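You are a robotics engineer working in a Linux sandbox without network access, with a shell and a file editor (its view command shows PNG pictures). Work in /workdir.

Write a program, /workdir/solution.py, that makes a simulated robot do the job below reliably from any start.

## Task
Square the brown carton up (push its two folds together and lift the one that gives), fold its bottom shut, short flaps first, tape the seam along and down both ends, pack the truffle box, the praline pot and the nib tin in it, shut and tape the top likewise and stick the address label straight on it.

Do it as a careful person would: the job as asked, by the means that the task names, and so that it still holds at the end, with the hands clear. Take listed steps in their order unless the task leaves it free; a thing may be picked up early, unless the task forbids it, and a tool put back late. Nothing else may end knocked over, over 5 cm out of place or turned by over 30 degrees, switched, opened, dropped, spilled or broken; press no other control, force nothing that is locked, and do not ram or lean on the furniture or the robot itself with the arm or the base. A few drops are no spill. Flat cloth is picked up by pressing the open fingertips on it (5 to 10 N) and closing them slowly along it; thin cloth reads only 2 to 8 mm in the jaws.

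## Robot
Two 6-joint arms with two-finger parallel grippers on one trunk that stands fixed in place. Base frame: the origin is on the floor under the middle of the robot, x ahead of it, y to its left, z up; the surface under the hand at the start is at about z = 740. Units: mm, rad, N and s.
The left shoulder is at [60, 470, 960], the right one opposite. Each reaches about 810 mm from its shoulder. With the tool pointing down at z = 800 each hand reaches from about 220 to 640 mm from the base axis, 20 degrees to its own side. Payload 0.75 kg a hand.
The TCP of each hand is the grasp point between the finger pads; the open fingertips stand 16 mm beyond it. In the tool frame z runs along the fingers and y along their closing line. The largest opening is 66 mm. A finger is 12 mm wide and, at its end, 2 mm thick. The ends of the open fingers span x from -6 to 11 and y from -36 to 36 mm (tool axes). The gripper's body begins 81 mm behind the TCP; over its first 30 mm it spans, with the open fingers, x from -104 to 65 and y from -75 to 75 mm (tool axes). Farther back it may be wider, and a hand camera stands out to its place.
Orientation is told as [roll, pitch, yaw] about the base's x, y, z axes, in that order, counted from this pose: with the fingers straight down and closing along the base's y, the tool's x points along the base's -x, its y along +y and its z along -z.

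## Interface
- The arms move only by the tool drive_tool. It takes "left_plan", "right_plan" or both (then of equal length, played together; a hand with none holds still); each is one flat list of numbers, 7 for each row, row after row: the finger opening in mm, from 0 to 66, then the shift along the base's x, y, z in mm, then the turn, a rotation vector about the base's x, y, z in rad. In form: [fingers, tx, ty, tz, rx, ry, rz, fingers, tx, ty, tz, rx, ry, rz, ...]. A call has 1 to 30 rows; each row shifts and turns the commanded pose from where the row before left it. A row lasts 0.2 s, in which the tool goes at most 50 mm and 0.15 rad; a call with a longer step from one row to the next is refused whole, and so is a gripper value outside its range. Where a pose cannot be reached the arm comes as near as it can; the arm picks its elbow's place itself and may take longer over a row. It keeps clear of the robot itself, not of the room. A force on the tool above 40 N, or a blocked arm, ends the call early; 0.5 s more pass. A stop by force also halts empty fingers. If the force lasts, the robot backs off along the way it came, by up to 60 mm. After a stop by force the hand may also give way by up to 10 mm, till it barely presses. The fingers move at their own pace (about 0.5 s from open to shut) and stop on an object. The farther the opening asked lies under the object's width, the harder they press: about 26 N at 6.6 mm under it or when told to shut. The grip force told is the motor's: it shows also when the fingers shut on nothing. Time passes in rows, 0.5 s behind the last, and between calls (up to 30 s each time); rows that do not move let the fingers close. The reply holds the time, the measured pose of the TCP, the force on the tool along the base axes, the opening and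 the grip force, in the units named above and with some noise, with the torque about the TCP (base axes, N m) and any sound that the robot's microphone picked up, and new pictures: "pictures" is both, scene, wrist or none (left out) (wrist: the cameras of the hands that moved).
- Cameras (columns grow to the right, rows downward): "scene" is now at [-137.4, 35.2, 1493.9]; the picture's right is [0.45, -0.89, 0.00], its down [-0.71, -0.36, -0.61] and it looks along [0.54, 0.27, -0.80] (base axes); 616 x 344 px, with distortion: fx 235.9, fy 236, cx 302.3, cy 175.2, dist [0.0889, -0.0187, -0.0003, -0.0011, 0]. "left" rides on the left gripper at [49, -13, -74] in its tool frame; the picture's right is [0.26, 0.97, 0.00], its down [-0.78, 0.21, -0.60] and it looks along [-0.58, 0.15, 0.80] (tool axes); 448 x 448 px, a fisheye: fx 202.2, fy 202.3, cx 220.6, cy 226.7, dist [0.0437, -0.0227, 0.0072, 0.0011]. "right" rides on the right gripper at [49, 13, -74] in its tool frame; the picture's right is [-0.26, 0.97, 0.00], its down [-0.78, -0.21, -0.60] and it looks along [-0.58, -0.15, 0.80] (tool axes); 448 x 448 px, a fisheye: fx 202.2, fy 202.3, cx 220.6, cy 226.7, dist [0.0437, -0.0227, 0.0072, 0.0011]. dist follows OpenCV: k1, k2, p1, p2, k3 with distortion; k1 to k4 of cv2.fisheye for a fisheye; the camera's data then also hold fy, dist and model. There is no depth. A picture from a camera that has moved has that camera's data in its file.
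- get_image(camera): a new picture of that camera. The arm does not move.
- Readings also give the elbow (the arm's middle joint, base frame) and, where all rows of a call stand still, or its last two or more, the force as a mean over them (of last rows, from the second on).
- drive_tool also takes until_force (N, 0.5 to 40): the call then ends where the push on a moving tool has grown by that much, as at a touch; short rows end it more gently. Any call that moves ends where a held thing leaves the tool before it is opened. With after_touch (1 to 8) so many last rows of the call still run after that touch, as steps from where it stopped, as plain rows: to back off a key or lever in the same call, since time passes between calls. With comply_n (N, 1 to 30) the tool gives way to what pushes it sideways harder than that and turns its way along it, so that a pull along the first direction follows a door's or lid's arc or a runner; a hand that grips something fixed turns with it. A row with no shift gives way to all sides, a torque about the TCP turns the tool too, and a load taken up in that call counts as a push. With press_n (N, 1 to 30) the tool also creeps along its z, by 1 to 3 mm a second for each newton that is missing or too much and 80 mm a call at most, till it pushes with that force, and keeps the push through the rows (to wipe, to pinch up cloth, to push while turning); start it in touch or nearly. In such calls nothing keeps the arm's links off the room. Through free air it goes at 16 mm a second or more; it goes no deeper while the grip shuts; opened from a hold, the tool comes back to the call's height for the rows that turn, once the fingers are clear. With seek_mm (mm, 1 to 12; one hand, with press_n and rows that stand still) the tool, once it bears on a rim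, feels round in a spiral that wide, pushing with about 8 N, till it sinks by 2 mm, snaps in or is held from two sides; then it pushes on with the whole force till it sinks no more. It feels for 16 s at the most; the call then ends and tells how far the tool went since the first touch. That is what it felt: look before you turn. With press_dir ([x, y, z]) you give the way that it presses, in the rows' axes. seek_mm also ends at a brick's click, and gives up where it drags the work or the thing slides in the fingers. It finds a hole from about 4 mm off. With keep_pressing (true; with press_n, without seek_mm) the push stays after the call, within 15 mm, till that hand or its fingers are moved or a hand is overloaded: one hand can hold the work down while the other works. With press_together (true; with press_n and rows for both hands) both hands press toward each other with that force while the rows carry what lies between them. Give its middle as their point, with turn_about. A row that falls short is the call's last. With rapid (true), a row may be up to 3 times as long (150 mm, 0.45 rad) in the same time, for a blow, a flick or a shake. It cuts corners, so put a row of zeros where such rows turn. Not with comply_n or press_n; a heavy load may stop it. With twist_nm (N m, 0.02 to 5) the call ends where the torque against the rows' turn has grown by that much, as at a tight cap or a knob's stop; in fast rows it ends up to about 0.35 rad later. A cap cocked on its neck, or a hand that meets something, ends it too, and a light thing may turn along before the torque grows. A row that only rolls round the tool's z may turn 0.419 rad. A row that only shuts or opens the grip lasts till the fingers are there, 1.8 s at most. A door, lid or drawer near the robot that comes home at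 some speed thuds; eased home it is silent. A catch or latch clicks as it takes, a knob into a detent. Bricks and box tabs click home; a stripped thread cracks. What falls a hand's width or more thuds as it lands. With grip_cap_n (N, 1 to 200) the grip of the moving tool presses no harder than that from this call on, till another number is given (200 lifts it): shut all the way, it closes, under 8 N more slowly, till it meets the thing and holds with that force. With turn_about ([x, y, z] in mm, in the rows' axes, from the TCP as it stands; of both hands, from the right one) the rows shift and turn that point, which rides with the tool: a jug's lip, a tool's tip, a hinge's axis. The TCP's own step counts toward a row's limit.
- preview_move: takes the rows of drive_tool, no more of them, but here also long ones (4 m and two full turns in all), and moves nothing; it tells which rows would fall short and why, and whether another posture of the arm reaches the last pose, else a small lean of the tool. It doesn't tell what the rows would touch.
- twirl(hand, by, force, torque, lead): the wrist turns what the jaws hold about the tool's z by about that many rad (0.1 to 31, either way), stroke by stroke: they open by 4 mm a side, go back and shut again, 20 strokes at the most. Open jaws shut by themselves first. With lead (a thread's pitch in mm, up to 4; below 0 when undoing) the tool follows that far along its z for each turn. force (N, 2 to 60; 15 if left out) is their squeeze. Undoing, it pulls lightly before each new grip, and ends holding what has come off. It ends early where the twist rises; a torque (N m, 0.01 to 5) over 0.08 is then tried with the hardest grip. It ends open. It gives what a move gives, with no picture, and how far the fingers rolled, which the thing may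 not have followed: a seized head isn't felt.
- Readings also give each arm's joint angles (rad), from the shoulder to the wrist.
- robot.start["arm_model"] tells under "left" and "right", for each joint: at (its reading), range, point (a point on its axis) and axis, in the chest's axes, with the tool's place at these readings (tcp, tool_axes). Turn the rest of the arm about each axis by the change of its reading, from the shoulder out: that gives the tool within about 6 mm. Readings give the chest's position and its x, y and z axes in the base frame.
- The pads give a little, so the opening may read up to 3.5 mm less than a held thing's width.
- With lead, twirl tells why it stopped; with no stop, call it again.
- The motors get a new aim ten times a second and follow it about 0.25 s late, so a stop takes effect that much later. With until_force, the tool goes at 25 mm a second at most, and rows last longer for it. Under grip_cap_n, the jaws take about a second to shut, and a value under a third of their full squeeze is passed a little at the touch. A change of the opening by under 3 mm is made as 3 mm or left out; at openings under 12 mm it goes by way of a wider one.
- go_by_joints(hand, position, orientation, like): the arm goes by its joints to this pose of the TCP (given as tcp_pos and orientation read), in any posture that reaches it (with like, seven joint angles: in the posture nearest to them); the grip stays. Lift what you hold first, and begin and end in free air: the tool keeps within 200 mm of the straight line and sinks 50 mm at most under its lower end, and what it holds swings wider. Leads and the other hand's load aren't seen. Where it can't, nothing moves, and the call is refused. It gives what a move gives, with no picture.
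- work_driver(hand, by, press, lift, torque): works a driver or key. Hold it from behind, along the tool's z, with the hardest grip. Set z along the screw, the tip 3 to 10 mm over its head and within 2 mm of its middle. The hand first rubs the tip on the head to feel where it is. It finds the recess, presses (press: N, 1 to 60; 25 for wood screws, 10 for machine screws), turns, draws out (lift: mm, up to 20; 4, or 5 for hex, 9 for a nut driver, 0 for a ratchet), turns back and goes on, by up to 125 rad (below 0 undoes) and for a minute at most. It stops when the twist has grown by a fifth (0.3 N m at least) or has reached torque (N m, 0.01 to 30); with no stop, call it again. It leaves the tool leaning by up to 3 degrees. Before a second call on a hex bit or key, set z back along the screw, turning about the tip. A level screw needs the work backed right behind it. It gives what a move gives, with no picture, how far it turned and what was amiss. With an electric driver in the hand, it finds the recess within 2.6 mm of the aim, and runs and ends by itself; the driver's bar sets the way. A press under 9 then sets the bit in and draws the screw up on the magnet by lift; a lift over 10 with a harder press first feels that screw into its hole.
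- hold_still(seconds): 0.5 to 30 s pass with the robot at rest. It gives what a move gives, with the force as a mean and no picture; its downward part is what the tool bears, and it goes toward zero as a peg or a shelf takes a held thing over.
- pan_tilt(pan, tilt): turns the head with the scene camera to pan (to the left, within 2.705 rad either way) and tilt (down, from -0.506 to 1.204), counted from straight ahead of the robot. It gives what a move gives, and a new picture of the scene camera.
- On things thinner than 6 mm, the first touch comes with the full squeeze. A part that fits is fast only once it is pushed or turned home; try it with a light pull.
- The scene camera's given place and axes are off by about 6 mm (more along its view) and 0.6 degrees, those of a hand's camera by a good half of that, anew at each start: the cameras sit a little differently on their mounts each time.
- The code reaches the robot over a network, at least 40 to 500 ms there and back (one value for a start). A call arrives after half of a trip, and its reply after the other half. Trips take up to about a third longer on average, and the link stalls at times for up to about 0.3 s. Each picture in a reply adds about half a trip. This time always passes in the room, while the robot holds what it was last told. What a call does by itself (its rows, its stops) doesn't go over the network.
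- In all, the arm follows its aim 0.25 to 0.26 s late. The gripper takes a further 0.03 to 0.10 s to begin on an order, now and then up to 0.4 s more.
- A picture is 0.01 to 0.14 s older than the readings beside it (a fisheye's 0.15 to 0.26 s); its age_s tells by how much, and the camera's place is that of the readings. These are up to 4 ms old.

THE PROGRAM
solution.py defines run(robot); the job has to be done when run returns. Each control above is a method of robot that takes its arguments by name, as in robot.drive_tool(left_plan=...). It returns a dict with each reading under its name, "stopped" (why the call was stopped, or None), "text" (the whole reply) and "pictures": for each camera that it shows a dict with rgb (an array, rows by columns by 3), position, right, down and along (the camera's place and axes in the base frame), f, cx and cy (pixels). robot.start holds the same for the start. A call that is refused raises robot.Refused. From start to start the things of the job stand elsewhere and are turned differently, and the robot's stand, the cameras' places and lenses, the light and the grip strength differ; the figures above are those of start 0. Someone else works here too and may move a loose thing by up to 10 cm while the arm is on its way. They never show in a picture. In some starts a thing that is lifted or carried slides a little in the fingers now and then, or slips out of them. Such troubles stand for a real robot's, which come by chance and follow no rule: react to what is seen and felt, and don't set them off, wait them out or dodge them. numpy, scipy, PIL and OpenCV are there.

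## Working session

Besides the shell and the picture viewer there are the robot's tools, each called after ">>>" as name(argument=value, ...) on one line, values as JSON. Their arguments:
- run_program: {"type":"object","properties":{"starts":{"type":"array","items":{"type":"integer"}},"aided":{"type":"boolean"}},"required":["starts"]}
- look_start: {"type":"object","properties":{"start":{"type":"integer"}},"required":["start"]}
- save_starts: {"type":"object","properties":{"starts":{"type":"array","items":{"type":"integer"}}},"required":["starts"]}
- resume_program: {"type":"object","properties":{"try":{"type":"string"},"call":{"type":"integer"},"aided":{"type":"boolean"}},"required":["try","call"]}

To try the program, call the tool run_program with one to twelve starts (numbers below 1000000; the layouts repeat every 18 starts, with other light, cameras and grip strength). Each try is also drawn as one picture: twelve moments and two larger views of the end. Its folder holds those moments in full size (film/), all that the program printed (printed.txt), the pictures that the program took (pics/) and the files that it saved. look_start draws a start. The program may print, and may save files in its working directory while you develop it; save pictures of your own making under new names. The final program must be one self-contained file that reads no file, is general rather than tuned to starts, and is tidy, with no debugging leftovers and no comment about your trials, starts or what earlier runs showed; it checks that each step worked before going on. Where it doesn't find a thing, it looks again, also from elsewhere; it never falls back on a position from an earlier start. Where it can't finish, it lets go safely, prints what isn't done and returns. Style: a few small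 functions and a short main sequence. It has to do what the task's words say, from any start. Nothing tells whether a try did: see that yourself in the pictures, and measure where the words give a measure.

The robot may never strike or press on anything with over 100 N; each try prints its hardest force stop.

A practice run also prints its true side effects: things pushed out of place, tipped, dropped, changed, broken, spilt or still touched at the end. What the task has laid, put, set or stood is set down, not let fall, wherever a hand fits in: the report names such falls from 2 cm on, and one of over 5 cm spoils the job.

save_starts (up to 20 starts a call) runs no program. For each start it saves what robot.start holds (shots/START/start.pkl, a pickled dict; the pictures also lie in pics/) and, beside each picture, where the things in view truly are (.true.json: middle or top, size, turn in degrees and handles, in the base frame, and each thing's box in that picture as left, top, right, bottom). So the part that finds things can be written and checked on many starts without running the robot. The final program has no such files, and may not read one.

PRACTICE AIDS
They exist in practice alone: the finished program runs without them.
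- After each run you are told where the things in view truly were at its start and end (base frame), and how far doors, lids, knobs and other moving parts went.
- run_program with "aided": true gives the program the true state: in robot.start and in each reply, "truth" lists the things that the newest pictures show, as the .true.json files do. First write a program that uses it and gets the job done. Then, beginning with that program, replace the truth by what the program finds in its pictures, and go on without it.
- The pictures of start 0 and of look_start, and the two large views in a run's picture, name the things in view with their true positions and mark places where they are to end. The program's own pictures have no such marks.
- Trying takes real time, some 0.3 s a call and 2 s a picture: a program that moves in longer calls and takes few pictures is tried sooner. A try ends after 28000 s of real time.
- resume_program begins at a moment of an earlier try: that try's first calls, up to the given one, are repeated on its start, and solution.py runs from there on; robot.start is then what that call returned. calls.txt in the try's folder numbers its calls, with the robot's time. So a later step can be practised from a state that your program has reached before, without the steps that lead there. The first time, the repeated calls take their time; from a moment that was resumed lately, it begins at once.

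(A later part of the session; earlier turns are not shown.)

```bash
cd /workdir && cat fin/5_setup.py fin/7_pack.py fin/8_label.py
```

```text
# ---------------------------------------------------------------- getting to know the scene and the arms

def survey(cell):
    cell.robot.pan_tilt(pan=0.0, tilt=0.95)
    for arm in cell.arms:
        arm.park()
    view = cell.look("scene")
    for thing in (cell.carton, *cell.others):
        cell.find(thing, view)


def viewpoints(arm, carton, random):
    """Poses from which the hand's camera sees the flat carton, with the wrist in all kinds of postures."""
    corners, aims = np.vstack(carton.solids()), []
    while len(aims) < 9:
        p = carton.pose[0] + random.uniform((-220, -200, 130), (150, 200, 270)) - Y * 60 * HANDS[arm.hand]
        aim = Aim(p, lean(*random.uniform((-180, 0, -180), (180, 85, 180))), 66)
        rays, roll = unit((corners - p) @ aim.R - vec(49, 0, -74)), abs(inverse(arm.hand, p, aim.R)[3])
        in_view = (rays @ vec(-0.58, -0.15 * HANDS[arm.hand], 0.8) > 0.5) & (rays[:, 0] > -0.4)
        if (in_view.mean() > 0.6 and np.digitize(roll, (0.8, 1.8)) == len(aims) % 3 and arm.ease(aim) > 20
                and p[0] < 640 and (p - aim.R[:, 2] * HAND)[0] > 200 and arm.points(aim)[:, 2].min() > 870):
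            aims.append(aim)
    return sorted(aims, key=lambda aim: inverse(arm.hand, aim.p, aim.R)[3])


def calibrate(cell):
    """The flat carton serves as the pattern from which the cameras' mounts and the joints' offsets are learned."""
    carton, random = cell.carton, np.random.default_rng(0)
    cell.track(carton)
    views = []
    for arm in cell.arms:
        for aim in viewpoints(arm, carton, random):
            arm.travel(aim, floor=880)
            cell.wait(0.5)
            views.append(cell.look(arm.hand))
        arm.park()
    views.append(cell.look("scene"))
    unknowns = [(calibration, np.zeros(17), CAMERA_SPREAD if camera == "scene" else ARM_SPREAD)
                for camera, calibration in cell.calibrations.items()]
    shares = adjust(views, carton, unknowns + [(carton.place, carton.place.copy(), carton.spread)], (30, 20, 10, 5, 3, 2, 2))
    require(shares.min() > 0.6, "the pictures of the carton do not agree")
    for thing in cell.others:
        cell.find(thing, views[-1])


# ---------------------------------------------------------------- squaring the carton up and standing it on end

def left_fold(place):
    return vec(*place[:2], TABLE + 4) + level(place[2]) * (110 + 75 * np.cos(rad(place[3])))


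def right_fold(fold, yaw, corner):
    return fold - level(yaw) * (220 + 150 * np.cos(rad(corner))) + Z * 150 * np.sin(rad(corner))


def opening_room(cell, place):
    """The room that the hands have beside the folds of the flat carton at a place."""
    fold, along, yaw = left_fold(place), level(place[2]), place[2]
    return min(cell.left.ease(tips(fold + along * 14 - Z * 4, lean(yaw + 180, 2)), cell.others),
               cell.right.ease(tips(right_fold(fold, yaw, 0) - along * 12 + Z * 4, lean(yaw, 26)), cell.others))


def drag_into_place(cell):
    """Slides the flat carton under the fingertips to where both hands have room at its folds. It only turns while it slides."""
    right, carton = cell.right, cell.carton
    target = max(grid(range(380, 431, 10), range(-230, -149, 10), (86, 90, 94, 98), [2]),
                 key=lambda place: min(opening_room(cell, place), 25) - norm((place[:3] - (405, -170, 90)) * (1, 0.5, 3)) / 15)
    for _ in range(4):
        cell.track(carton)
        if norm((carton.place - target)[:3] * (1, 1, 3)) < 12:
            return

        def on(place, height, force=0):
            return tips(vec(*place[:2], TABLE + 11 + height), lean(place[2] - 90, 5), 66, -Z * force)

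        right.travel(on(carton.place, 50), floor=880)
        if cell.track(carton) > 8:
            continue
        right.move(on(carton.place, 6), step=12)
        right.move(on(carton.place, 0, 12), step=2, trim=0)
        strokes = np.linspace(carton.place, target, 3 + 2 * int(abs(target - carton.place)[2] / 7))
        strokes[1::2, :2] -= 20 * (len(strokes) > 3)
        right.move([on(place, 0, 12) for place in strokes[1:]], step=8, swing=0.04, trim=0)
        right.move([on(target, 2), on(target, 60)], step=10)
        carton.place[:3] = target[:3]
        right.park()
    raise Trouble("the flat carton does not slide into place")


def square_up(cell):
    """The left fingers stop the one fold while the right ones push and lift the other, on to the creases' end."""
    left, right, carton = cell.left, cell.right, cell.carton
    drag_into_place(cell)
    fold, yaw = left_fold(carton.place), carton.place[2]
    along = level(yaw)

    def stop(gap, height, tilt=2, force=0):
        return tips(fold + along * gap + Z * height, lean(yaw + 180, tilt), 66, -Z * force)

    def lift(corner, bite, height):
        return tips(right_fold(fold, yaw, corner) + along * bite + Z * height, lean(yaw, 26), 66)

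    left.travel(stop(15, 90), floor=880)
    right.travel(lift(0, -12, 80), floor=880)
    require(cell.track(carton) < 6, "the carton has moved")
    cell.both(stop(14, 12), lift(0, -12, 14), step=12)
    cell.both(stop(13, 2), lift(0, -12, 4), step=4)
    left.move(stop(13, -4, force=12), step=2, trim=0)
    right.move(lift(0, 26, 4), step=5, trim=0)
    right.move([lift(corner, 30 - corner / 5, -3) for corner in (8, 16, 25, 42)], step=6, trim=0)
    for share, corner, tilt in ((0, 44, 2), (0.3, 52, 7), (0.55, 60, 14), (0.75, 75, 32), (0.95, 90, 45), (1, 102, 50)):
        shift = share * (fold[1] + 115)
        cell.both(stop(8 - shift, 3, tilt), lift(corner, 18 - corner / 7 - shift, -2), step=6, trim=0)
    carton.place[:], carton.spread[3] = (*(fold - along * (shift + 95))[:2], yaw, 101), 10
    cell.track(carton)
    require(carton.place[3] > 80, "the carton has not opened")
    fold, yaw = left_fold(carton.place), carton.place[2]
    left.move([stop(35, 15, 48), stop(70, 100, 35), stop(110, 190, 25)], trim=0)
    left.park()
    right.move([lift(corner, 4, 0) for corner in (115, 125, 135, 139)], step=8, trim=0)
    cell.wait(8)
    right.move([lift(corner, 4, 5) for corner in (130, 115, 100, 85, 75)] + [lift(75, -40, 45)], step=8, trim=0)
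    carton.place[:] = *(fold - along * 110)[:2], yaw, 90
    cell.track(carton)
    require(abs(carton.place[3] - 90) < 10, "the carton has not stayed square")


def stand_on_end(cell):
    """Pinches the roof at the bottom end and stands the carton bottom up where both hands can work on it."""
    right, carton, place = cell.right, cell.carton, vec(408, -148, 127, 90)
    pivot, out, _ = carton.flap("near", 0, LOWER)
    flat = frame(-out, -Z)

    def at(back, height, pitch):
        return Aim(pivot + out * back + Z * height, turn(np.cross(out, Z) * rad(pitch)) @ flat)

    def over(height):
        far = level(place[2] - 90)
        return Aim(vec(*place[:2], TABLE + 177 + height) + far * 77, frame(-Z, -far))

    right.travel(at(100, 110, 30)._replace(opening=60), floor=960)
    require(cell.track(carton) < 6, "the carton has moved")
    right.move(at(104, 24, 14), step=20)
    right.move([at(50, 14, 5), at(5, 0, 0)], step=10)
    right.grip(0)
    require(1 < right.width < 8, "the carton's roof is not between the fingers")
    right.holding = carton
    right.move([at(5, 80, 15), at(-25, 130, 50), over(40)], swing=0.08, trim=0)
    right.move(over(15), step=10)
    right.move(over(0), step=4, trim=0)
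    right.holding = None
    right.grip(40)
    right.park(floor=980)
    carton.place[:], carton.standing = place, True
    cell.track(carton)


# ---------------------------------------------------------------- packing

# Where each thing goes, counted from the carton's middle, and how the right hand holds it to clear the flaps.
Slot = namedtuple("Slot", "along far heading tilt ahead")
SLOTS = {"truffle box": Slot(-20, 0, -90, 28, 28), "praline pot": Slot(33, 32, -90, 22, 0), "nib tin": Slot(33, -32, 80, 22, 0)}


def best_grasp(arm, good, place, obstacles, tilts, aheads):
    """The roomiest grasp near the top of a thing, and its room. `ahead` counts from the middle, the way the fingers are tipped."""
    options = []
    for tilt, ahead, azimuth in grid(tilts, aheads, range(0, 360, 20 if good.round else 180)):
        grip = level(azimuth) * ahead + Z * (good.size[2] - (10 if good.round else 4))
        grasp = Held(arm, good, grip, lean(azimuth, tilt), min(66, 2 * good.size[1] + 13))
        room = min(30, grasp.ease(place, obstacles), grasp.ease(place, (), [90]))
        options.append((min(room, 15) + room / 4 - abs(ahead) / 9 - abs(tilt - 20) / 20, grasp, room))
    return max(options, key=lambda option: option[0])[1:]


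def packing_grasp(cell, good, place, obstacles):
    slot = SLOTS[good.name]
    return best_grasp(cell.right, good, place, obstacles, [slot.tilt], [slot.ahead])


def free_room(good, place, obstacles):
    outline = good.bulk[-1] * FLAT @ yawed(place[2]).T + vec(*place[:2], TABLE)
    outline = np.vstack([outline * share + np.roll(outline, 4, 0) * (1 - share) for share in (0.25, 0.5, 0.75, 1)])
    return min(outline[:, 0].min() - 270, *[distance(thing, outline) for thing in obstacles])


def handover_place(cell, held, obstacles):
    """A free place where the left hand can leave a thing and the right hand can take it."""
    good, options = held.thing, [(-np.inf, None)]
    for place in grid(range(310, 560, 20), range(-20, 140, 20), [0] if good.round else range(0, 180, 15)):
        room = free_room(good, place, obstacles) + 5
        room = min(room, packing_grasp(cell, good, place, obstacles)[1]) if room > 12 else 0
        for turned in place + grid([0], [0], range(0, 360, 30 if good.round else 180)) if room > 5 else ():
            options.append((min(room, held.ease(turned, obstacles, (0, 95))) - norm((turned - good.place)[:2]) / 100, turned))
    room, place = max(options, key=lambda option: option[0])
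    require(room > 0, f"there is no room to hand the {good.name} over")
    return place


def lift_clear(cell, held, obstacles):
    """Lifts a thing up and away from its neighbours."""
    good = held.thing
    away = max(np.vstack([0 * Z, ring(0 * Z, 20)]), key=lambda shift: min(15, free_room(good, good.place + shift, obstacles)))
    held.arm.move([held.over(good.place, 8), held.over(good.place + away, 25), held.over(good.place + away, 90)], step=10)
    check_hold(cell, held)


def pack_next(cell):
    """The left hand brings a thing within the reach of the right one, which stands it in the carton."""
    left, right, carton, good = cell.left, cell.right, cell.carton, cell.goods[0]
    obstacles = [thing for thing in (carton, *cell.others) if thing is not good]

    def left_grasp():
        return best_grasp(left, good, good.place, obstacles, range(0, 49, 12), [0] if good.round else (0, -22, 22, -45, 45))[0]

    def right_grasp():
        grasp, room = packing_grasp(cell, good, good.place, obstacles)
        require(room > 0, f"the {good.name} is out of the right hand's reach")
        return grasp

    for thing in (carton, *cell.goods):
        cell.track(thing)
    if packing_grasp(cell, good, good.place, obstacles)[1] < 12:
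        held = pick_up(cell, good, left_grasp, 890, 12)
        place = handover_place(cell, held, obstacles)
        lift_clear(cell, held, obstacles)
        set_down(cell, held, place, 830, hover=95)
        left.park(floor=890)
        cell.track(good)
    held = pick_up(cell, good, right_grasp, carton.rim, 12)
    lift_clear(cell, held, obstacles)
    cell.track(carton)
    slot = SLOTS[good.name]
    place = vec(*carton.top(slot.along, slot.far)[:2], carton.place[2] + slot.heading - heading(held.R[:, 2]))
    set_down(cell, held, place, carton.rim - 5, hover=195, height=8)
    cell.goods.remove(good)
    right.park(floor=carton.rim)


# ---------------------------------------------------------------- the label

def label_pinch(point, yaw, tilt, skew, opening=None):
    """The fingers lie above and below a label that points towards `yaw`, and come from `skew` degrees aside."""
    return Aim(point, yawed(yaw) @ turn(Y * rad(90 - tilt)) @ lean(skew, 90, 90), opening)


def laying(carton, skew, along, up, tilt):
    return label_pinch(carton.top(along, 30, up), carton.place[2] + 180, tilt, skew)


def take_label(cell):
    """Pinches the label where it overhangs its feeder and draws it off. Returns the skew of the pinch."""
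    left, label, carton = cell.left, cell.label, cell.carton

    def pinch(skew, back, up=0, away=0):
        point = label.at(vec(-55 - away, 0, 77 + up) - level(skew) * back)
        return label_pinch(point, label.place[2], 72, skew, 24 * (away == 0))

    def room(skew):
        aims = [pinch(skew, 0), pinch(skew, 50), pinch(skew, 0, 50, 90)]
        return min(10, *[left.ease(aim, [carton]) for aim in aims],
                   *[left.ease(laying(carton, skew, *stop)) for stop in ((50, 80, 72), (55, 13, 64), (110, 40, 64))])

    for _ in range(4):
        skew = max(sorted(range(-45, 31, 5), key=abs), key=room)
        left.travel(pinch(skew, 50, 25), floor=880)
        if cell.track(label, "left") < 8:
            break
    left.move(pinch(skew, 26), step=10)
    left.move(pinch(skew, 0), step=5)
    left.grip(0, grip_cap_n=200)
    left.move([pinch(skew, 0, up, away) for up, away in ((4, 15), (12, 45), (50, 90))], step=5, trim=0)
    left.shift(Z * 60, step=10)
    return skew


def stick_label(cell):
    """The left hand lowers the label till its drooping end lies on the far long flap; the right one presses it on."""
    left, right, carton = cell.left, cell.right, cell.carton

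    def press(along, up, force=0):
        return tips(carton.top(along, 30, up), lean(carton.place[2], 28), 44, -Z * force)

    skew = take_label(cell)
    cell.track(carton)
    left.travel(laying(carton, skew, 60, 125, 72), floor=975)
    come_to(cell, lambda: {right: press(-80, 70)})
    left.move(laying(carton, skew, 44, 80, 72))
    for stop in ((44, 62, 72), (46, 48, 72), (52, 32, 70), (55, 20, 66), (55, 13, 64)):
        left.move(laying(carton, skew, *stop), step=5)
    for along in (-44, -15, 15, 45):
        right.move(press(along, 10), step=8)
        right.move(press(along, 0, 7), step=3, hold=3, trim=0)
        right.move(press(along, 12), step=4, hold=0, trim=0)
        if along == -15:
            left.grip(10)
            left.move([laying(carton, skew, *stop) for stop in ((70, 18, 64), (100, 30, 64))], step=4, trim=0)
            left.shift(Z * 60)
            left.park(floor=900)
    right.park(floor=900)
```

```bash
cd /workdir && cat fin/6_close.py dev/harness.py dev/build.py
```

```text
# ---------------------------------------------------------------- folding the flaps

LONG_FLAP = {"left": "far", "right": "near"}


def on_flap(carton, wall, radius, angle, gap, tilt, opening, skew=0, aside=0, force=0):
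    """Fingertips on the outside of a flap that is folded by `angle`, `radius` from its crease."""
    pivot, span, normal = carton.flap(wall, angle)
    point = pivot + span * radius + normal * gap + carton.wall(wall)[2] * aside
    return tips(point, lean(heading(-carton.wall(wall)[1]) + skew, tilt), opening, -normal * force)


def on_long_flap(carton, hand, angle, gap=6, aside=25):
    force = 4 * min(1, angle / 22) * (gap <= 6)
    return on_flap(carton, LONG_FLAP[hand], 66 - angle / 8, angle, gap, 50, 0, 45 - 5 * HANDS[hand], aside, force)


def come_to(cell, aims):
    """Brings hands next to the carton, and makes sure that it is still where it was."""
    for _ in range(3):
        for arm, aim in aims().items():
            arm.travel(aim, floor=cell.carton.rim)
        if cell.track(cell.carton) < 8:
            return
    raise Trouble("the carton does not stay in its place")


def fold_short_flaps(cell):
    """Both hands push at once, so that the carton stays put."""
    carton = cell.carton

    def at(radius, angle, gap):
        return {arm: on_flap(carton, arm.hand, radius, angle, gap, 47, 60) for arm in cell.arms}

    come_to(cell, lambda: at(65, 0, 28))
    cell.move(at(58, 0, 15))
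    for radius, angle in ((58, 10), (58, 30), (55, 50), (50, 70), (45, 93)):
        cell.move(at(radius, angle, 7), step=6, hold=1)
    cell.wait(2)
    for angle, gap in ((65, 10), (35, 14), (30, 35)):
        cell.move(at(55, angle, gap), step=10, hold=0, trim=0)
    carton.fold(HANDS, 54)


def crease(cell, wall):
    """Squeezes a short flap against its wall from above, so that it stays level when it is let go."""
    right, carton = cell.right, cell.carton

    def astride(opening, height, gap):
        pivot, _, out = carton.flap(wall, 0)
        return tips(pivot - out * (opening / 2 - 2 - gap) + Z * height, frame(-Z, out * -HANDS[wall]), opening)

    come_to(cell, lambda: {right: astride(58, 65, 10)})
    right.move(astride(58, 0, 10), step=6, hold=1)
    right.move(astride(58, -27, 10), step=5)
    right.move(astride(50, -27, 2), step=5)
    right.move(astride(22, -27, 0), step=4, hold=6, trim=0)
    require(right.width < 30, f"the {wall} short flap does not give way")
    cell.wait(4)
    right.move(astride(54, -27, 6), step=5, trim=0)
    right.move(astride(54, 70, 6), step=12, hold=0, trim=0)
    carton.fold([wall], 88)


def push_long_flaps(cell, arms, angles, aside=25):
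    for angle in angles:
        cell.move({arm: on_long_flap(cell.carton, arm.hand, angle, aside=aside) for arm in arms}, step=5, hold=1, trim=0.4)


def release_long_flaps(cell, aside=25):
    carton = cell.carton
    cell.wait(6)
    cell.move({arm: [on_long_flap(carton, arm.hand, angle, 10, aside) for angle in (70, 50, 35)] for arm in cell.arms}, step=10, trim=0)
    for arm in cell.arms:
        arm.park(floor=carton.rim)
    carton.fold(WALLS, 88)
    carton.fold(LONG_FLAP.values(), 52)
    cell.track(carton, flaps=LONG_FLAP.values())
    require(min(carton.flaps[wall, UPPER] for wall in WALLS) > 38, "a long flap has not folded")


def fold_bottom(cell):
    carton = cell.carton
    fold_short_flaps(cell)
    cell.left.park(floor=carton.rim)
    for wall in HANDS:
        crease(cell, wall)
    come_to(cell, lambda: {arm: on_long_flap(carton, arm.hand, 0, 28) for arm in cell.arms[::-1]})
    for gap in (18, 8):
        cell.move({arm: on_long_flap(carton, arm.hand, 0, gap) for arm in cell.arms}, step=6)
    push_long_flaps(cell, cell.arms, range(8, 90, 8))
    release_long_flaps(cell)


def fold_top(cell):
    """The pots leave no room to crease the left short flap, so it is held down till the near long flap covers it."""
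    left, right, carton = cell.left, cell.right, cell.carton

    def on_left_flap(radius, angle, gap, force=0):
        return on_flap(carton, "left", radius, angle, gap, 44, 0, aside=-36, force=force)

    fold_short_flaps(cell)
    left.move(on_left_flap(60, 30, 45))
    crease(cell, "right")
    come_to(cell, lambda: {right: on_long_flap(carton, "right", 0, 28, 60)})
    right.move(on_long_flap(carton, "right", 0, 12, 60), step=8)
    left.move(on_left_flap(40, 50, 10), step=8, hold=1)
    for angle in (65, 80, 90):
        left.move(on_left_flap(40, angle, 6, (angle - 50) / 8), step=4, trim=0.4)
    left.move(on_left_flap(36, 98, 5, 12), step=3, trim=0)
    left.bear_down(20)
    push_long_flaps(cell, [right], range(8, 90, 8), 60)
    right.move(on_long_flap(carton, "right", 90, 4, 60)._replace(push=-Z * 10), trim=0)
    right.bear_down(17)
    left.shift(Z * 12 + level(carton.place[2]) * 25, push=NO_PUSH, step=6, hold=0, trim=0)
    left.shift(Z * 50 + level(carton.place[2]) * 60, step=12, hold=0)
    carton.fold(("left", "near"), 88)
    come_to(cell, lambda: {left: on_long_flap(carton, "left", 0, 28, 60)})
    left.move(on_long_flap(carton, "left", 0, 10, 60), step=8)
    push_long_flaps(cell, [left], range(8, 90, 8), 60)
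    release_long_flaps(cell, 60)


# ---------------------------------------------------------------- taping

def handle_grasp(pitch, skew=0):
    """The tool's axes in the gun's, with the fingers across the handle and pointing `pitch` degrees towards the nose."""
    return yawed(skew) @ frame(X * np.sin(rad(pitch)) - Z * np.cos(rad(pitch)), -Y)


def take_gun(cell):
    """Once lifted, the gun swings till its handle rests against the hand, and the camera sees the red hub of its roll."""
    right, lying = cell.right, cell.gun
    grasps = [Held(right, lying, GUN_GRIP, handle_grasp(pitch, skew), 50) for skew in (0, -4, 4, -8, 8) for pitch in (44, 37, 30)]
    gun = pick_up(cell, lying, lambda: max(grasps, key=lambda grasp: min(6, grasp.ease(lying.place, (), (0, 75)))), cell.carton.rim, 200)
    gun.R, gun.slack, gun.colour, gun.parts = handle_grasp(53), 0, "hub", [ring(GUN_ROLL + Z * 25.5, 37)]
    right.push_point = gun.in_tool(GUN_ROLL)
    right.shift(Z * 60, push=Z * 4, step=8, hold=3, trim=0)
    check_hold(cell, gun)
    return gun


def put_gun_back(cell, gun, aside):
    places = cell.gun.place + grid([0], [aside], (0, -5, 5, -10, 10, -15, 15))
    set_down(cell, gun, max(places, key=lambda place: min(10, gun.ease(place, (), (0, 40, 80)))), cell.carton.top()[2] + 50)
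    cell.right.push_point = np.zeros(3)


def hold_down(cell, along, far, skew, opening):
    """The left fingertips come down on the long flaps and keep them and the carton in place."""
    R = lean(cell.carton.place[2] + 180 + skew, 50)
    cell.left.move(tips(cell.carton.top(along, far, 38), R, opening), step=10, hold=1)
    cell.left.move([tips(cell.carton.top(along, far, up), R, push=-Z * force) for up, force in ((22, 2), (10, 5), (4, 9))], step=4, trim=0)


def run_tape(cell, gun):
    """Up the right wall, along the seam and down the left wall, steered by where the roller is seen to be."""
    left, right, carton = cell.left, cell.right, cell.carton
    t = level(carton.place[2])
    steady = copy(gun)
    steady.slip = gun.slip.copy()

    def aim(along, up, rake):
        return steady.aim(GUN_ROLLER, carton.top(along, 0, up), frame(np.cross(Z, t), -t) @ yawed(-rake))

    def roll(*way, against=NO_PUSH, force=0, gain=0.8, step=5, swing=0.05, hold=2):
        pressing = {"press_n": force, "press_dir": against.tolist()} if force else {}
        right.move([aim(*stop) for stop in way], step=step, swing=swing, hold=hold, trim=0, **pressing)
        check_hold(cell, gun)
        error = gun.at(GUN_ROLLER) - carton.top(way[-1][0], 0, way[-1][1])
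        require(norm(error) < 45, "the tape gun has left its path")
        right.error[:3] = gain * (error - against * (against @ error))

    right.travel(aim(-164, 10, 50), floor=carton.top()[2] + 60)
    roll((-149, -32, 52), step=15)
    roll((-132, -38, 52))
    roll((-128, -38, 52), against=t, force=4, hold=12)
    roll((-126, -12, 50), against=t, force=4, step=3)
    roll((-126, 14, 46), step=3, gain=1)
    roll((-104, 16, 0), swing=0.08)
    roll((-102, 13, 0), against=-Z, force=1, hold=10)
    for along, rake in ((-70, -8), (-30, -12)):
        roll((along, 12, rake), against=-Z, force=1)
    left.shift(Z * 45 + t * 30, push=NO_PUSH, step=8, hold=0, trim=0)
    hold_down(cell, 60, 58, -45, 0)
    for along in (20, 70, 96):
        roll((along, 12, -12), against=-Z, force=1)
    roll((98, 32, -12), gain=1)
    roll((118, 18, -52), swing=0.08)
    roll((130, 14, -52), (131, -2, -52))
    roll((126, -2, -52), against=-t, force=4, hold=10)
    for up in (-20, -32):
        roll((126, up, -52), against=-t, force=4, step=3)
    for along, rake in ((126, -42), (126, -34), (129, -26)):
        roll((along, -34, rake), against=t)
    roll((190, -34, -26), (190, 40, -26), step=8, gain=1)
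    right.travel(aim(-164, 100, 10), floor=carton.top()[2] + 110)
    left.shift(Z * 45, push=NO_PUSH, step=8, trim=0)
    left.park()


def is_taped(view, carton, spots):
    """Whether the (along, up) spots on the seam's line are warmer in colour than the card on both sides."""
    rgb = sample(view.rgb, view.project(np.array([[carton.top(along, far, up) for far in (0, -42, 42)] for along, up in spots])))
    warmth = np.log(rgb[..., 0] / rgb[..., 2])
    return (warmth[:, 0] - warmth[:, 1:].min(1) > 0.2).all()


def check_tape(cell):
    carton = cell.carton
    cell.track(carton, flaps=LONG_FLAP.values())
    require(min(carton.flaps[wall, UPPER] for wall in WALLS) > 68, "the long flaps have come open")
    carton.fold(WALLS, 90)
    require(is_taped(cell.look("scene"), carton, grid(range(-95, 96, 10), [0])), "the tape does not cover the seam")
    for arm in cell.arms:
        side = HANDS[arm.hand]
        arm.travel(Aim(carton.top(-190 * side, 0, 30), lean(carton.place[2] + 97 - 97 * side, 40), 66), floor=carton.top()[2] + 30)
        taped = is_taped(cell.look(arm.hand), carton, grid([-114 * side], (-10, -20, -30)))
        arm.park()
        require(taped, f"the tape does not run down the {arm.hand} end")


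def tape_seam(cell):
    left, carton = cell.left, cell.carton
    gun = take_gun(cell)
    come_to(cell, lambda: {left: tips(carton.top(8, 0, 60), lean(carton.place[2] + 180, 50), 66)})
    hold_down(cell, 8, 0, 0, 66)
    carton.fold(WALLS, 90)
    cell.track(carton)
    run_tape(cell, gun)
    put_gun_back(cell, gun, 60 if carton.flaps["far", LOWER] > 45 else -60)
    check_tape(cell)


# ---------------------------------------------------------------- turning the carton over

def turn_over(cell):
    """The left fingertips are a pivot on one end wall; the right ones press on the other and roll the carton round."""
    carton, place = cell.carton, vec(390, -166, 124, 90)

    def between_hands(p, yaw, tilt=82, roll=0, gap=0, force=9):
        t = level(yaw)
        spin, pivot = turn(-t * rad(roll)), lean(yaw + 184, 79, 15)
        driver = spin @ lean(yaw, tilt if roll < 90 else 180 - tilt, 180)
        return {cell.left: tips(p + t * (114 + gap) - spin @ Z * 11, pivot, 0, -t * force),
                cell.right: tips(p - t * (114 + gap + 6 * np.cos(rad(tilt))) - driver @ X * 2, driver, 50, t * force)}

    def carry(*stops, step=4, swing=0.03, trim=0, hold=1):
        cell.move({arm: [stop[arm] for stop in stops] for arm in cell.arms}, step=step, swing=swing, trim=trim, hold=hold)

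    come_to(cell, lambda: between_hands(carton.top(up=-49), carton.place[2], gap=35, force=0))
    start, high, end = carton.top(up=-76), vec(390, -150, 895), vec(*place[:2], TABLE + 76)
    for gap, force in ((20, 0), (6, 0), (0, 0), (0, 4.5), (0, 9)):
        carry(between_hands(start, carton.place[2], gap=gap, force=force), step=3 + gap / 4, trim=0.8 * (gap > 0), hold=2)
    carry(between_hands(start + Z * 15, carton.place[2]), between_hands(high, 122, 90))
    carry(*[between_hands(high, 122, 90, roll) for roll in range(20, 181, 20)], swing=0.12)
    carry(between_hands(end + Z * 25, place[2], roll=180), between_hands(end, place[2], roll=180))
    for force in (4.5, 0):
        carry(between_hands(end, place[2], roll=180, force=force), hold=2)
    carry(between_hands(end + Z * 10, place[2], 80, 180, 20, 0), step=6, swing=0.08)
    carry(between_hands(end + Z * 150, place[2], 65, 180, 45, 0), step=20, swing=0.08)
    carton.place[:] = place
    for wall in WALLS:
        carton.flaps[wall, LOWER][0], carton.flaps[wall, UPPER][0] = 90, 0
    for arm in cell.arms:
        arm.park()
    cell.track(carton)




# ================= DEV HARNESS
import pickle,sys,traceback,base64,zlib,time
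np.set_printoptions(precision=1,suppress=True,linewidth=200)
LOGF=open('log.txt','w');LOG=[]
def say(*a): print(*a,file=LOGF,flush=True)
def I(v): return str(np.round(v).astype(int).tolist()).replace(' ','')
def where():
    f=sys._getframe(2);o=[]
    while f:
        if f.f_code.co_name not in('play','move','both','shift','grip','look','call','run','<listcomp>','wait','<module>','track2','run0') and f.f_globals is globals(): o.append(f.f_code.co_name)
        f=f.f_back
    return '<'.join(o[:2])
def flapline(T):
    return ' '.join('%s=%.0f'%(''.join(w[0] for w in n.split()[2:]),t['now']) for n,t in sorted(T.items()) if 'now' in t and abs(t['now'])>2.5 and 'back wall' not in n and 'right wall' not in n)
def truecarton(T):
    T={n[13:]:t for n,t in T.items() if n.startswith('brown carton')}
    th=[T[n+' wall']['now'] if n!='back' else 180-T['back wall']['now'] for n in('left','right','back') if n+' wall' in T]
    th=rad(np.mean(th)) if th else np.pi/2;d=vec(-np.cos(th),np.sin(th),0);m=vec(d[1],-d[0],0);P=[];Q=[]
    for n,c in {'left':110*X+2*m,'right':-110*X-2*m,'front':-75*d-2*Y,'back':75*d+2*Y}.items():
        for e,w in((-1,' bottom flap'),(1,' top flap')):
            if n+w in T: P.append(c+Z*e*(44 if n in HANDS else 48));Q.append(T[n+w]['pivot'])
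        w=n+' wall' if n!='front' else ''
        if w in T: P.append(c);Q.append(T[w]['centre'])
    if len(P)<4: return None
    P,Q=np.array(P),np.array(Q);R=Rotation.align_vectors(Q-Q.mean(0),P-P.mean(0))[0].as_matrix();p=Q.mean(0)-R@P.mean(0)
    return vec(p[0],p[1],heading(R[:,0]),np.degrees(th)),p,R
def trueplace(T,thing):
    if thing.name=='carton': t=truecarton(T);return t and (t[0],t[1][2])
    t=T.get({'tape gun':'red tape gun'}.get(thing.name,thing.name))
    return t and (vec(*t['centre'][:2],t['yaw']+90*(thing.name=='address label')),t['centre'][2])
class Spy:
    def __init__(s,robot): s.r=robot;s.start=robot.start;s.Refused=robot.Refused;s.n=N0;s.T={};s.cell=None;s.now={}
    def __getattr__(s,name):
        def call(**k):
            w=where()
            if FILM and name=='drive_tool' and any(f in w for f in FILM): k['pictures']='both'
            s.n+=1;r=getattr(s.r,name)(**k);e=dict(r,n=s.n,tag=w,call=name);LOG.append(e);c=s.cell
            s.now={t['name']:t for t in r.get('truth') or []} or s.now;s.T.update(s.now)
            if name=='get_image': e['of']={k:v for k,v in c.reply.items() if k not in('pictures','truth')};e['state']=snapshot(c)
            for l in r['text'].split('\n'):
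                if l and not l.startswith(('left_','right_','time_s','chest','head pan','stops so','left joints','right joints','pictures')) and name!='get_image': say('   >>',l[:200])
            if name=='drive_tool':
                o=''
                for a in c.arms:
                    if a.hand+'_plan' in k:
                        p,R=true_pose(a.hand,joint_reading(r,a.hand),a.calibration)
                        o+=' %s%s e%s F%s w%.1f'%(a.hand[0].upper(),I(p),I(p-a.goal.p),I(r[a.hand+'_ft_force']),r[a.hand+'_width'])
                t=truecarton(s.now) if k.get('pictures') else None
                say(s.n,w+o,'| '+flapline(s.now)+' '+I([*t[0],t[1][2]]) if t else '')
            return r
        return call
def snapshot(c):
    keep=lambda o,*no:{k:v for k,v in o.__dict__.items() if k not in no}
    return pickle.dumps({'cal':c.calibrations,'things':[keep(t,'patches','parts','bulk','colour','size','round') for t in(c.carton,*c.others)],'arms':[keep(a,'cell','holding') for a in c.arms],
        'holding':[getattr(a.holding,'name',None) for a in c.arms],'cell':keep(c,'robot','reply','left','right','arms','calibrations','carton','gun','label','goods'),'names':[t.name for t in(c.carton,*c.others)]})
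def restore(c,blob):
    d=pickle.loads(blob);T={t.name:t for t in(c.carton,*c.others)};c.calibrations=d['cal'];c.__dict__.update(d['cell'])
    for n,v in zip(d['names'],d['things']): T[n].__dict__.update({k:x for k,x in v.items() if k not in('colour','size','round')})
    c.goods=[g for g in c.goods if g.name in d['names']]
    for a,v,h in zip(c.arms,d['arms'],d['holding']): a.__dict__.update(v);a.holding=T.get(h)
fit0=fit
def fit(views,thing,flaps=()):
    q=fit0(views,thing,flaps);t=trueplace(SPY.now,thing) 
    e='' if not t else 'err %s z%.0f'%(np.round(np.r_[(thing.place-t[0])[:2],wrap((thing.place-t[0])[2:],180)*(thing.spread[2:]>0)],1),t[1])
    say('  %d fit'%SPY.n,views.name[0],thing.name,I(thing.place),'q',I(q*100),e,*(['flaps',I([thing.flaps[f,UPPER][0] for f in flaps]),flapline(SPY.now)] if flaps else []));return q
def roller_truth(gun):
    t=SPY.now.get('red tape gun')
    if not t or 'handles' not in t: return ''
    C=vec(*t['centre']);d=unit(C-t['handles'][0]);w=gun.at(Z)-gun.at(0*Z);w=unit(w-d*(d@w));G=np.c_[d,np.cross(w,d),w]@turn(-Z*rad(10.3))
    return 'vs truth '+I((gun.at(GUN_ROLLER)-C-G@(GUN_ROLLER*FLAT))@SPY.cell.carton.pose[1])
def adjust(views,thing,unknowns,reaches,f=adjust):
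    q=f(views,thing,unknowns,reaches)
    if isinstance(thing,Held):
        c=SPY.cell;t=SPY.now.get(thing.thing.name)
        say('      held',I(q*100),'slip',I(thing.slip*[57,57,57,1,1,1]),*(['roller',I((thing.at(GUN_ROLLER)-c.carton.top())@c.carton.pose[1]),roller_truth(thing)] if thing.thing is c.gun else
            ['vs truth',I(thing.at(Z*thing.thing.size[2]/2)-t['centre']),'tilt',t['tilt']] if t else []))
    return q
if 'is_taped' in globals():
    def is_taped(view,carton,spots,f=is_taped):
        m=np.array(spots);m=grid(m[:1,0],range(-5,-70,-5)) if m[0,1] else grid(range(-105,106,15),[0])
        rgb=sample(view.rgb,view.project(np.array([[carton.top(a,far,up) for far in(0,-42,42)] for a,up in m])));w=np.log(rgb[...,0]/rgb[...,2])
        say('    tape',view.name,I(100*(w[:,0]-w[:,1:].min(1))));return f(view,carton,spots)
run0=run;cell0=Cell.__init__
def init(c,robot):
    cell0(c,robot);robot.cell=c
    if STATE: restore(c,zlib.decompress(base64.b64decode(STATE)))
Cell.__init__=init
def spied(i,step):
    def go(cell):
        if not any(e.get('step')==i for e in LOG): pickle.dump((SPY.n,snapshot(cell)),open('state%d.pkl'%i,'wb'))
        LOG.append({'step':i});say('== step',i,STEPS0[i][0],'call',SPY.n,'cpu %.0f'%time.process_time())
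        try: step(cell)
        except Exception: say(''.join(traceback.format_exc().splitlines(True)[-7:]));raise
    return go
STEPS0=list(STEPS);STEPS[:]=[(n,spied(i,f)) for i,(n,f) in enumerate(STEPS0)][FIRST:LAST+1]
def run(robot):
    global SPY
    SPY=Spy(robot)
    try:
        run0(SPY)
        if LAST+1<len(STEPS0): pickle.dump((SPY.n,snapshot(SPY.cell)),open('state%d.pkl'%(LAST+1),'wb'))
    except Exception: say('ABORT',traceback.format_exc()[-300:]);print('abort')
    say('== end call',SPY.n,'cpu %.0f'%time.process_time())
    for e in LOG:
        for p in (e.get('pictures') or {}).values(): p['rgb']=cv2.imencode('.png',p['rgb'])[1].tobytes()
    pickle.dump(LOG,open('log.pkl','wb'))
# build.py final | build.py FIRST LAST [run] [film,tags] : writes solution.py
import sys,glob,pickle,base64,zlib
src=''.join(open(f).read() for f in sorted(glob.glob('/workdir/fin/[0-9]*.py')))
a=sys.argv[1:]
if a[0]!='final':
    n0,state=0,''
    if len(a)>2 and a[2]!='-':
        d=sorted(glob.glob('/workdir/runs/'+a[2]+'*'))[-1];n0,blob=pickle.load(open(d+'/state%s.pkl'%a[0],'rb'));state=base64.b64encode(zlib.compress(blob)).decode()
        print('resume',d.split('/')[-1],'call',n0)
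    src+='\nFIRST,LAST,N0,FILM,STATE=%s,%s,%d,%r,%r\n'%(a[0],a[1],n0,a[3].split(',') if len(a)>3 else [],state)+open('/workdir/dev/harness.py').read()
open('/workdir/solution.py','w').write(src)
```

```bash
cd /workdir && ls runs/073_start0 | head -20; cat dev/v.py dev/lq.sh dev/lg.sh dev/dry2.py dev/stubs.py dev/ed.py dev/smoke.py
```

```text
calls.txt
film
film.png
log.pkl
log.txt
pics
printed.txt
solution.py
state10.pkl
state11.pkl
state12.pkl
# offline access to the final modules
import glob,pickle,sys,os,time
for f in sorted(glob.glob('/workdir/fin/[0-9]*.py')): exec(compile(open(f).read(),f,'exec'))
np.set_printoptions(precision=2,suppress=True,linewidth=180)
def load(run):
    L=pickle.load(open(sorted(glob.glob('/workdir/runs/'+run+('' if '_start' in run else '*')))[-1]+'/log.pkl','rb'))
    for e in L:
        for p in (e.get('pictures') or {}).values():
            if isinstance(p['rgb'],bytes): p['rgb']=cv2.imdecode(np.frombuffer(p['rgb'],np.uint8),1)
    return L
def truths(L):
    T={}
    for r in L:
        for t in r.get('truth') or []: T[t['name']]=t
    return T
def newcal(): return {n:np.zeros(17) for n in('left','right','scene')}
def draw(view,thing,reach=3,k=2):
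    im=cv2.resize(view.picture['rgb'][:,:,::-1],None,fx=k,fy=k,interpolation=cv2.INTER_CUBIC);S=thing.solids();m,n=outline(view,S)
    for u in view.project(between(np.vstack(S),m)): cv2.circle(im,tuple(np.int32((u+.5)*k)),1,(255,0,0),-1)
    for u in match(view,thing,reach)[1]: cv2.circle(im,tuple(np.int32((u+.5)*k)),1,(0,255,0),-1)
    return im
def mont(ims,n=3,S=440,f='/tmp/m.png'):
    ims=[cv2.resize(i,(S,int(S*ims[0].shape[0]/ims[0].shape[1])),interpolation=cv2.INTER_AREA) for i in ims]
    while len(ims)%n: ims.append(ims[0]*0)
    cv2.imwrite(f,np.vstack([np.hstack(ims[i:i+n]) for i in range(0,len(ims),n)]))

def flatview(run):
    L=load(run);T=truths(L);t=T['brown carton left wall'];b=T['brown carton back wall']
    yaw=np.mean([heading(vec(*T['brown carton %s top flap'%n]['handles'][0])-T['brown carton %s bottom flap'%n]['pivot'])+90 for n in('left','back','front')])
    c=(vec(*t['centre'])+b['centre'])/2-level(yaw)*17.5
    C=Carton();C.place[:3]=c[0],c[1],yaw;cal=newcal()
    V=[View(n,p,r['of'],cal[n]) for r in L if 'of' in r for n,p in r['pictures'].items()]
    S=[View('scene',r['pictures']['scene'],r,cal['scene']) for r in L[1:] if 'scene' in (r.get('pictures') or {})]
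    return C,cal,V,S
def shot(s):
    import json
    r=pickle.load(open('/workdir/shots/%d/start.pkl'%s,'rb'));T={}
    for f in glob.glob('/workdir/shots/%d/pics/*.true.json'%s):
        d=json.load(open(f))
        for t in (d if isinstance(d,list) else d['things']): T[t['name']]=t
    return r,T
def cellat(e):
    class F: start=e['of']
    c=Cell(F());d=pickle.loads(e['state']);T={t.name:t for t in(c.carton,*c.others)};c.calibrations=d['cal']
    for n,v in zip(d['names'],d['things']): T[n].__dict__.update(v)
    for a,v in zip(c.arms,d['arms']): a.__dict__.update(v)
    n,p=next(iter(e['pictures'].items()));return c,View(n,p,e['of'],c.calibrations[n])
def shots(run,*ns):
    return [cellat(e) for e in load(run) if e.get('call')=='get_image' and (not ns or e['n'] in ns)]
def dots(v,P,k=2,im=None,col=(255,0,0)):
    if im is None: im=cv2.resize(v.picture['rgb'][:,:,::-1],None,fx=k,fy=k,interpolation=cv2.INTER_CUBIC)
    for u in v.project(np.array(P)): cv2.circle(im,tuple(np.int32((u+.5)*k)),2,col,-1)
    return im
#!/bin/bash
/workdir/dev/lg.sh $1 | sed 's/bbf=90 //; s/fbf=90 //; s/lbf=90 //; s/rbf=90 //; s/lw=8. //' | awk '/^[0-9]+ (shorts|crease|roll|travel|set_down|pick_up|lift_clear|carry)/{next} /\^\^\^|~~~|^ABORT|^$/{next} /^[0-9]+ longs/{sub(/ [LR]\[.*\|/,"")} {print}' | sed 's/ w[0-9.]* / /g; s/slip .* roller//' | cut -c1-110
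#!/bin/bash
# lg.sh [run] : prints a run's log, shortened
d=$(ls -d /workdir/runs/${1:-}* | tail -1); sed 's/<go//; s/<lambda>//; s/<fold_bottom//; s/<fold_top//; s/<run_tape//; s/<tape_seam//; s/fold_short_flaps/shorts/; s/push_long_flaps/longs/; s/release_long_flaps/release/' $d/log.txt | cut -c1-${W:-150}
# dry2.py [layouts] : runs the final modules against an ideal robot; prints the tightest margins per step. env OFF=seed for joint offsets
exec(open('/workdir/dev/v.py').read())
import traceback,warnings;warnings.simplefilter('ignore')
LAY=pickle.load(open('/workdir/dev/layouts.pkl','rb'));START=pickle.load(open('/workdir/shots/0/start.pkl','rb'))
def setq(c,a,q):
    p,R=forward(a.hand,q);c.reply[a.hand+'_tcp_pos']=p;c.reply[a.hand+'_orientation']=Rotation.from_matrix(R@DOWN.T).as_euler('xyz');c.reply[a.hand+'_joint angles']=np.insert(q,2,0)
def tag():
    f=sys._getframe(2)
    while f.f_code.co_name in('play','move','both','shift','grip','travel','park','roll','carry','come_to','push_long_flaps','hold_down'): f=f.f_back
    return '%s:%d'%(f.f_code.co_name,f.f_lineno)
def limb(a,q):
    P=chain(a.hand,q+a.calibration[6:12])[0];return np.linspace(P[2],P[4],7)
def note(k,v,t):
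    if v<W.get(k,(1e9,))[0]: W[k]=(v,t)
def play(c,tracks,hold,trim,**o):
    t=tag();N[0]+=1+len(next(iter(tracks.values())))//30;N[1]+=len(next(iter(tracks.values())))+hold+2.5
    for i in range(len(next(iter(tracks.values())))):
        for a,tr in tracks.items():
            q,w,push=tr[i];h=a.hand[0].upper();note(h+'jump',-abs(q-a.aim).max()*100+25,t);a.row(q,w,push,a.bias);p,R=a.goal[:2];wr=p-R[:,2]*200;sp=norm(wr-shoulder(a.hand))
            note(h+'lim',100*margin(q),t+'q%d'%(1+np.argmin(np.minimum(q-LOWEST,HIGHEST-q))));note(h+'q5',100*q[4]-10,t);note(h+'reach',min(603-sp,sp-160),t);note(h+'deck',max(wr[0]-205,wr[2]-860),t)
            H=a.points(Aim(p,R,w))
            for th in c.others:
                if not(th is getattr(c,'busy',0) and step not in(turn_over,fold_top)) and not(th is c.label and step is stick_label): note(h+th.name.split()[-1],distance(th,H),t)
            if step in(pack_next,stick_label) and 'set_down' not in t and 'stick_label' not in t: note(h+'carton',distance(c.carton,H),t)
        if i%2==0:
            A,B=[a.points(a.goal._replace(opening=a.opening)) for a in c.arms];LA,LB=[limb(a,a.aim) for a in c.arms];d=lambda u,v:norm(u[:,None]-v,axis=2).min()
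            note('arms',min(d(A,B)-15,d(A,LB)-40,d(LA,B)-40,d(LA,LB)-70),t)
    for a in tracks: setq(c,a,a.aim);c.reply[a.hand+'_width']=a.opening if a.opening>0 else WIDTH.get(t.split(':')[0],3)
WIDTH={};SKIP=set()
d0=drag_into_place
def drag_into_place(c): d0(c);c.dragged=c.carton.place[:3].copy()
Cell.play=play;Cell.track=lambda c,*a,**k:0;Cell.wait=lambda *a:0;Cell.look=lambda c,*a:[0]*len(a)
def find(c,th,view): th.place[:3]=[v for n,v in LAY[k].items() if n.endswith(th.name.split()[-1])][0]
Cell.find=find
class Fake:
    Refused=ZeroDivisionError
    def __getattr__(s,n): return lambda **k:0
if os.path.exists('/workdir/dev/stubs.py'): exec(open('/workdir/dev/stubs.py').read())
for k in [int(x) for x in sys.argv[1:]] or range(18):
    f=Fake();f.start=dict(START);c=Cell(f);out=[];N=[0,0]
    if os.environ.get('OFF'):
        for a in c.arms: a.calibration[6:12]=np.random.default_rng([k,int(os.environ['OFF']),HANDS[a.hand]+1]).normal(size=6)*ARM_SPREAD[6:12]
    for i,(name,step) in enumerate(STEPS):
        if step is calibrate: continue
        if os.environ.get('SKIP') and 1<i<int(os.environ['SKIP']):
            if i>6 and c.goods: c.goods.pop()
            if i>9: c.carton.fold(WALLS,90)
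            c.carton.place[:]=391,-164,124,90;c.carton.standing=True
            for w in WALLS: c.carton.flaps[w,LOWER][0]=90
            continue
        if i>int(os.environ.get('L',99)): break
        W={}
        try: step(c)
        except Exception: out.append(traceback.format_exc()[-400:]);break
        if step is square_up and os.environ.get('V'): out.append(str(c.dragged))
        if i>=int(os.environ.get('F',0)): out+=['%s=%.0f(%s)'%(n,v,t) for n,(v,t) in W.items() if v<float(os.environ.get('M',8))]
    print(k,*out,'| calls %d t %.0f'%(N[0],N[1]*.2) if os.environ.get('V') else '')
WIDTH.update(pick_up=22)
def check_hold(cell,held): pass
def is_taped(*a): return True
Cell.look=lambda c,*a:[0]*len(a)
pu=pick_up
def pick_up(c,th,*a):
    c.busy=th;h=pu(c,th,*a)
    if os.environ.get('V'): out.append('%s %s t%.0f a%.0f'%(h.arm.hand[0],th.place.round(),np.degrees(np.arccos(-h.R[2,2])),h.grip[0]))
    return h
tl=take_label
def take_label(c):
    s=tl(c);out.append('skew %d'%s);return s
def sub(f,a,b):
    f='/workdir/fin/'+{1:'1_kin',2:'2_shapes',3:'3_vision',4:'4_motion',5:'5_setup',6:'6_close',7:'7_pack',8:'8_label',9:'9_main'}[f]+'.py' if isinstance(f,int) else f
    s=open(f).read();assert s.count(a)==1,(s.count(a),a);open(f,'w').write(s.replace(a,b))
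# runs solution.py against a stub that returns the start's pictures: catches harness errors
import runpy,pickle,os,sys,numpy as np
os.chdir('/tmp');S=runpy.run_path('/workdir/solution.py');G=S['run'].__globals__
class F:
    Refused=ZeroDivisionError;start=pickle.load(open('/workdir/shots/0/start.pkl','rb'))
    def __getattr__(s,n): return lambda **k:dict(s.start,stopped=None,text='',pictures={c:dict(p) for c,p in s.start['pictures'].items()})
S['run'](F())
if os.path.exists('log.txt'): print(''.join(open('log.txt').readlines()[-4:])[-500:])
```

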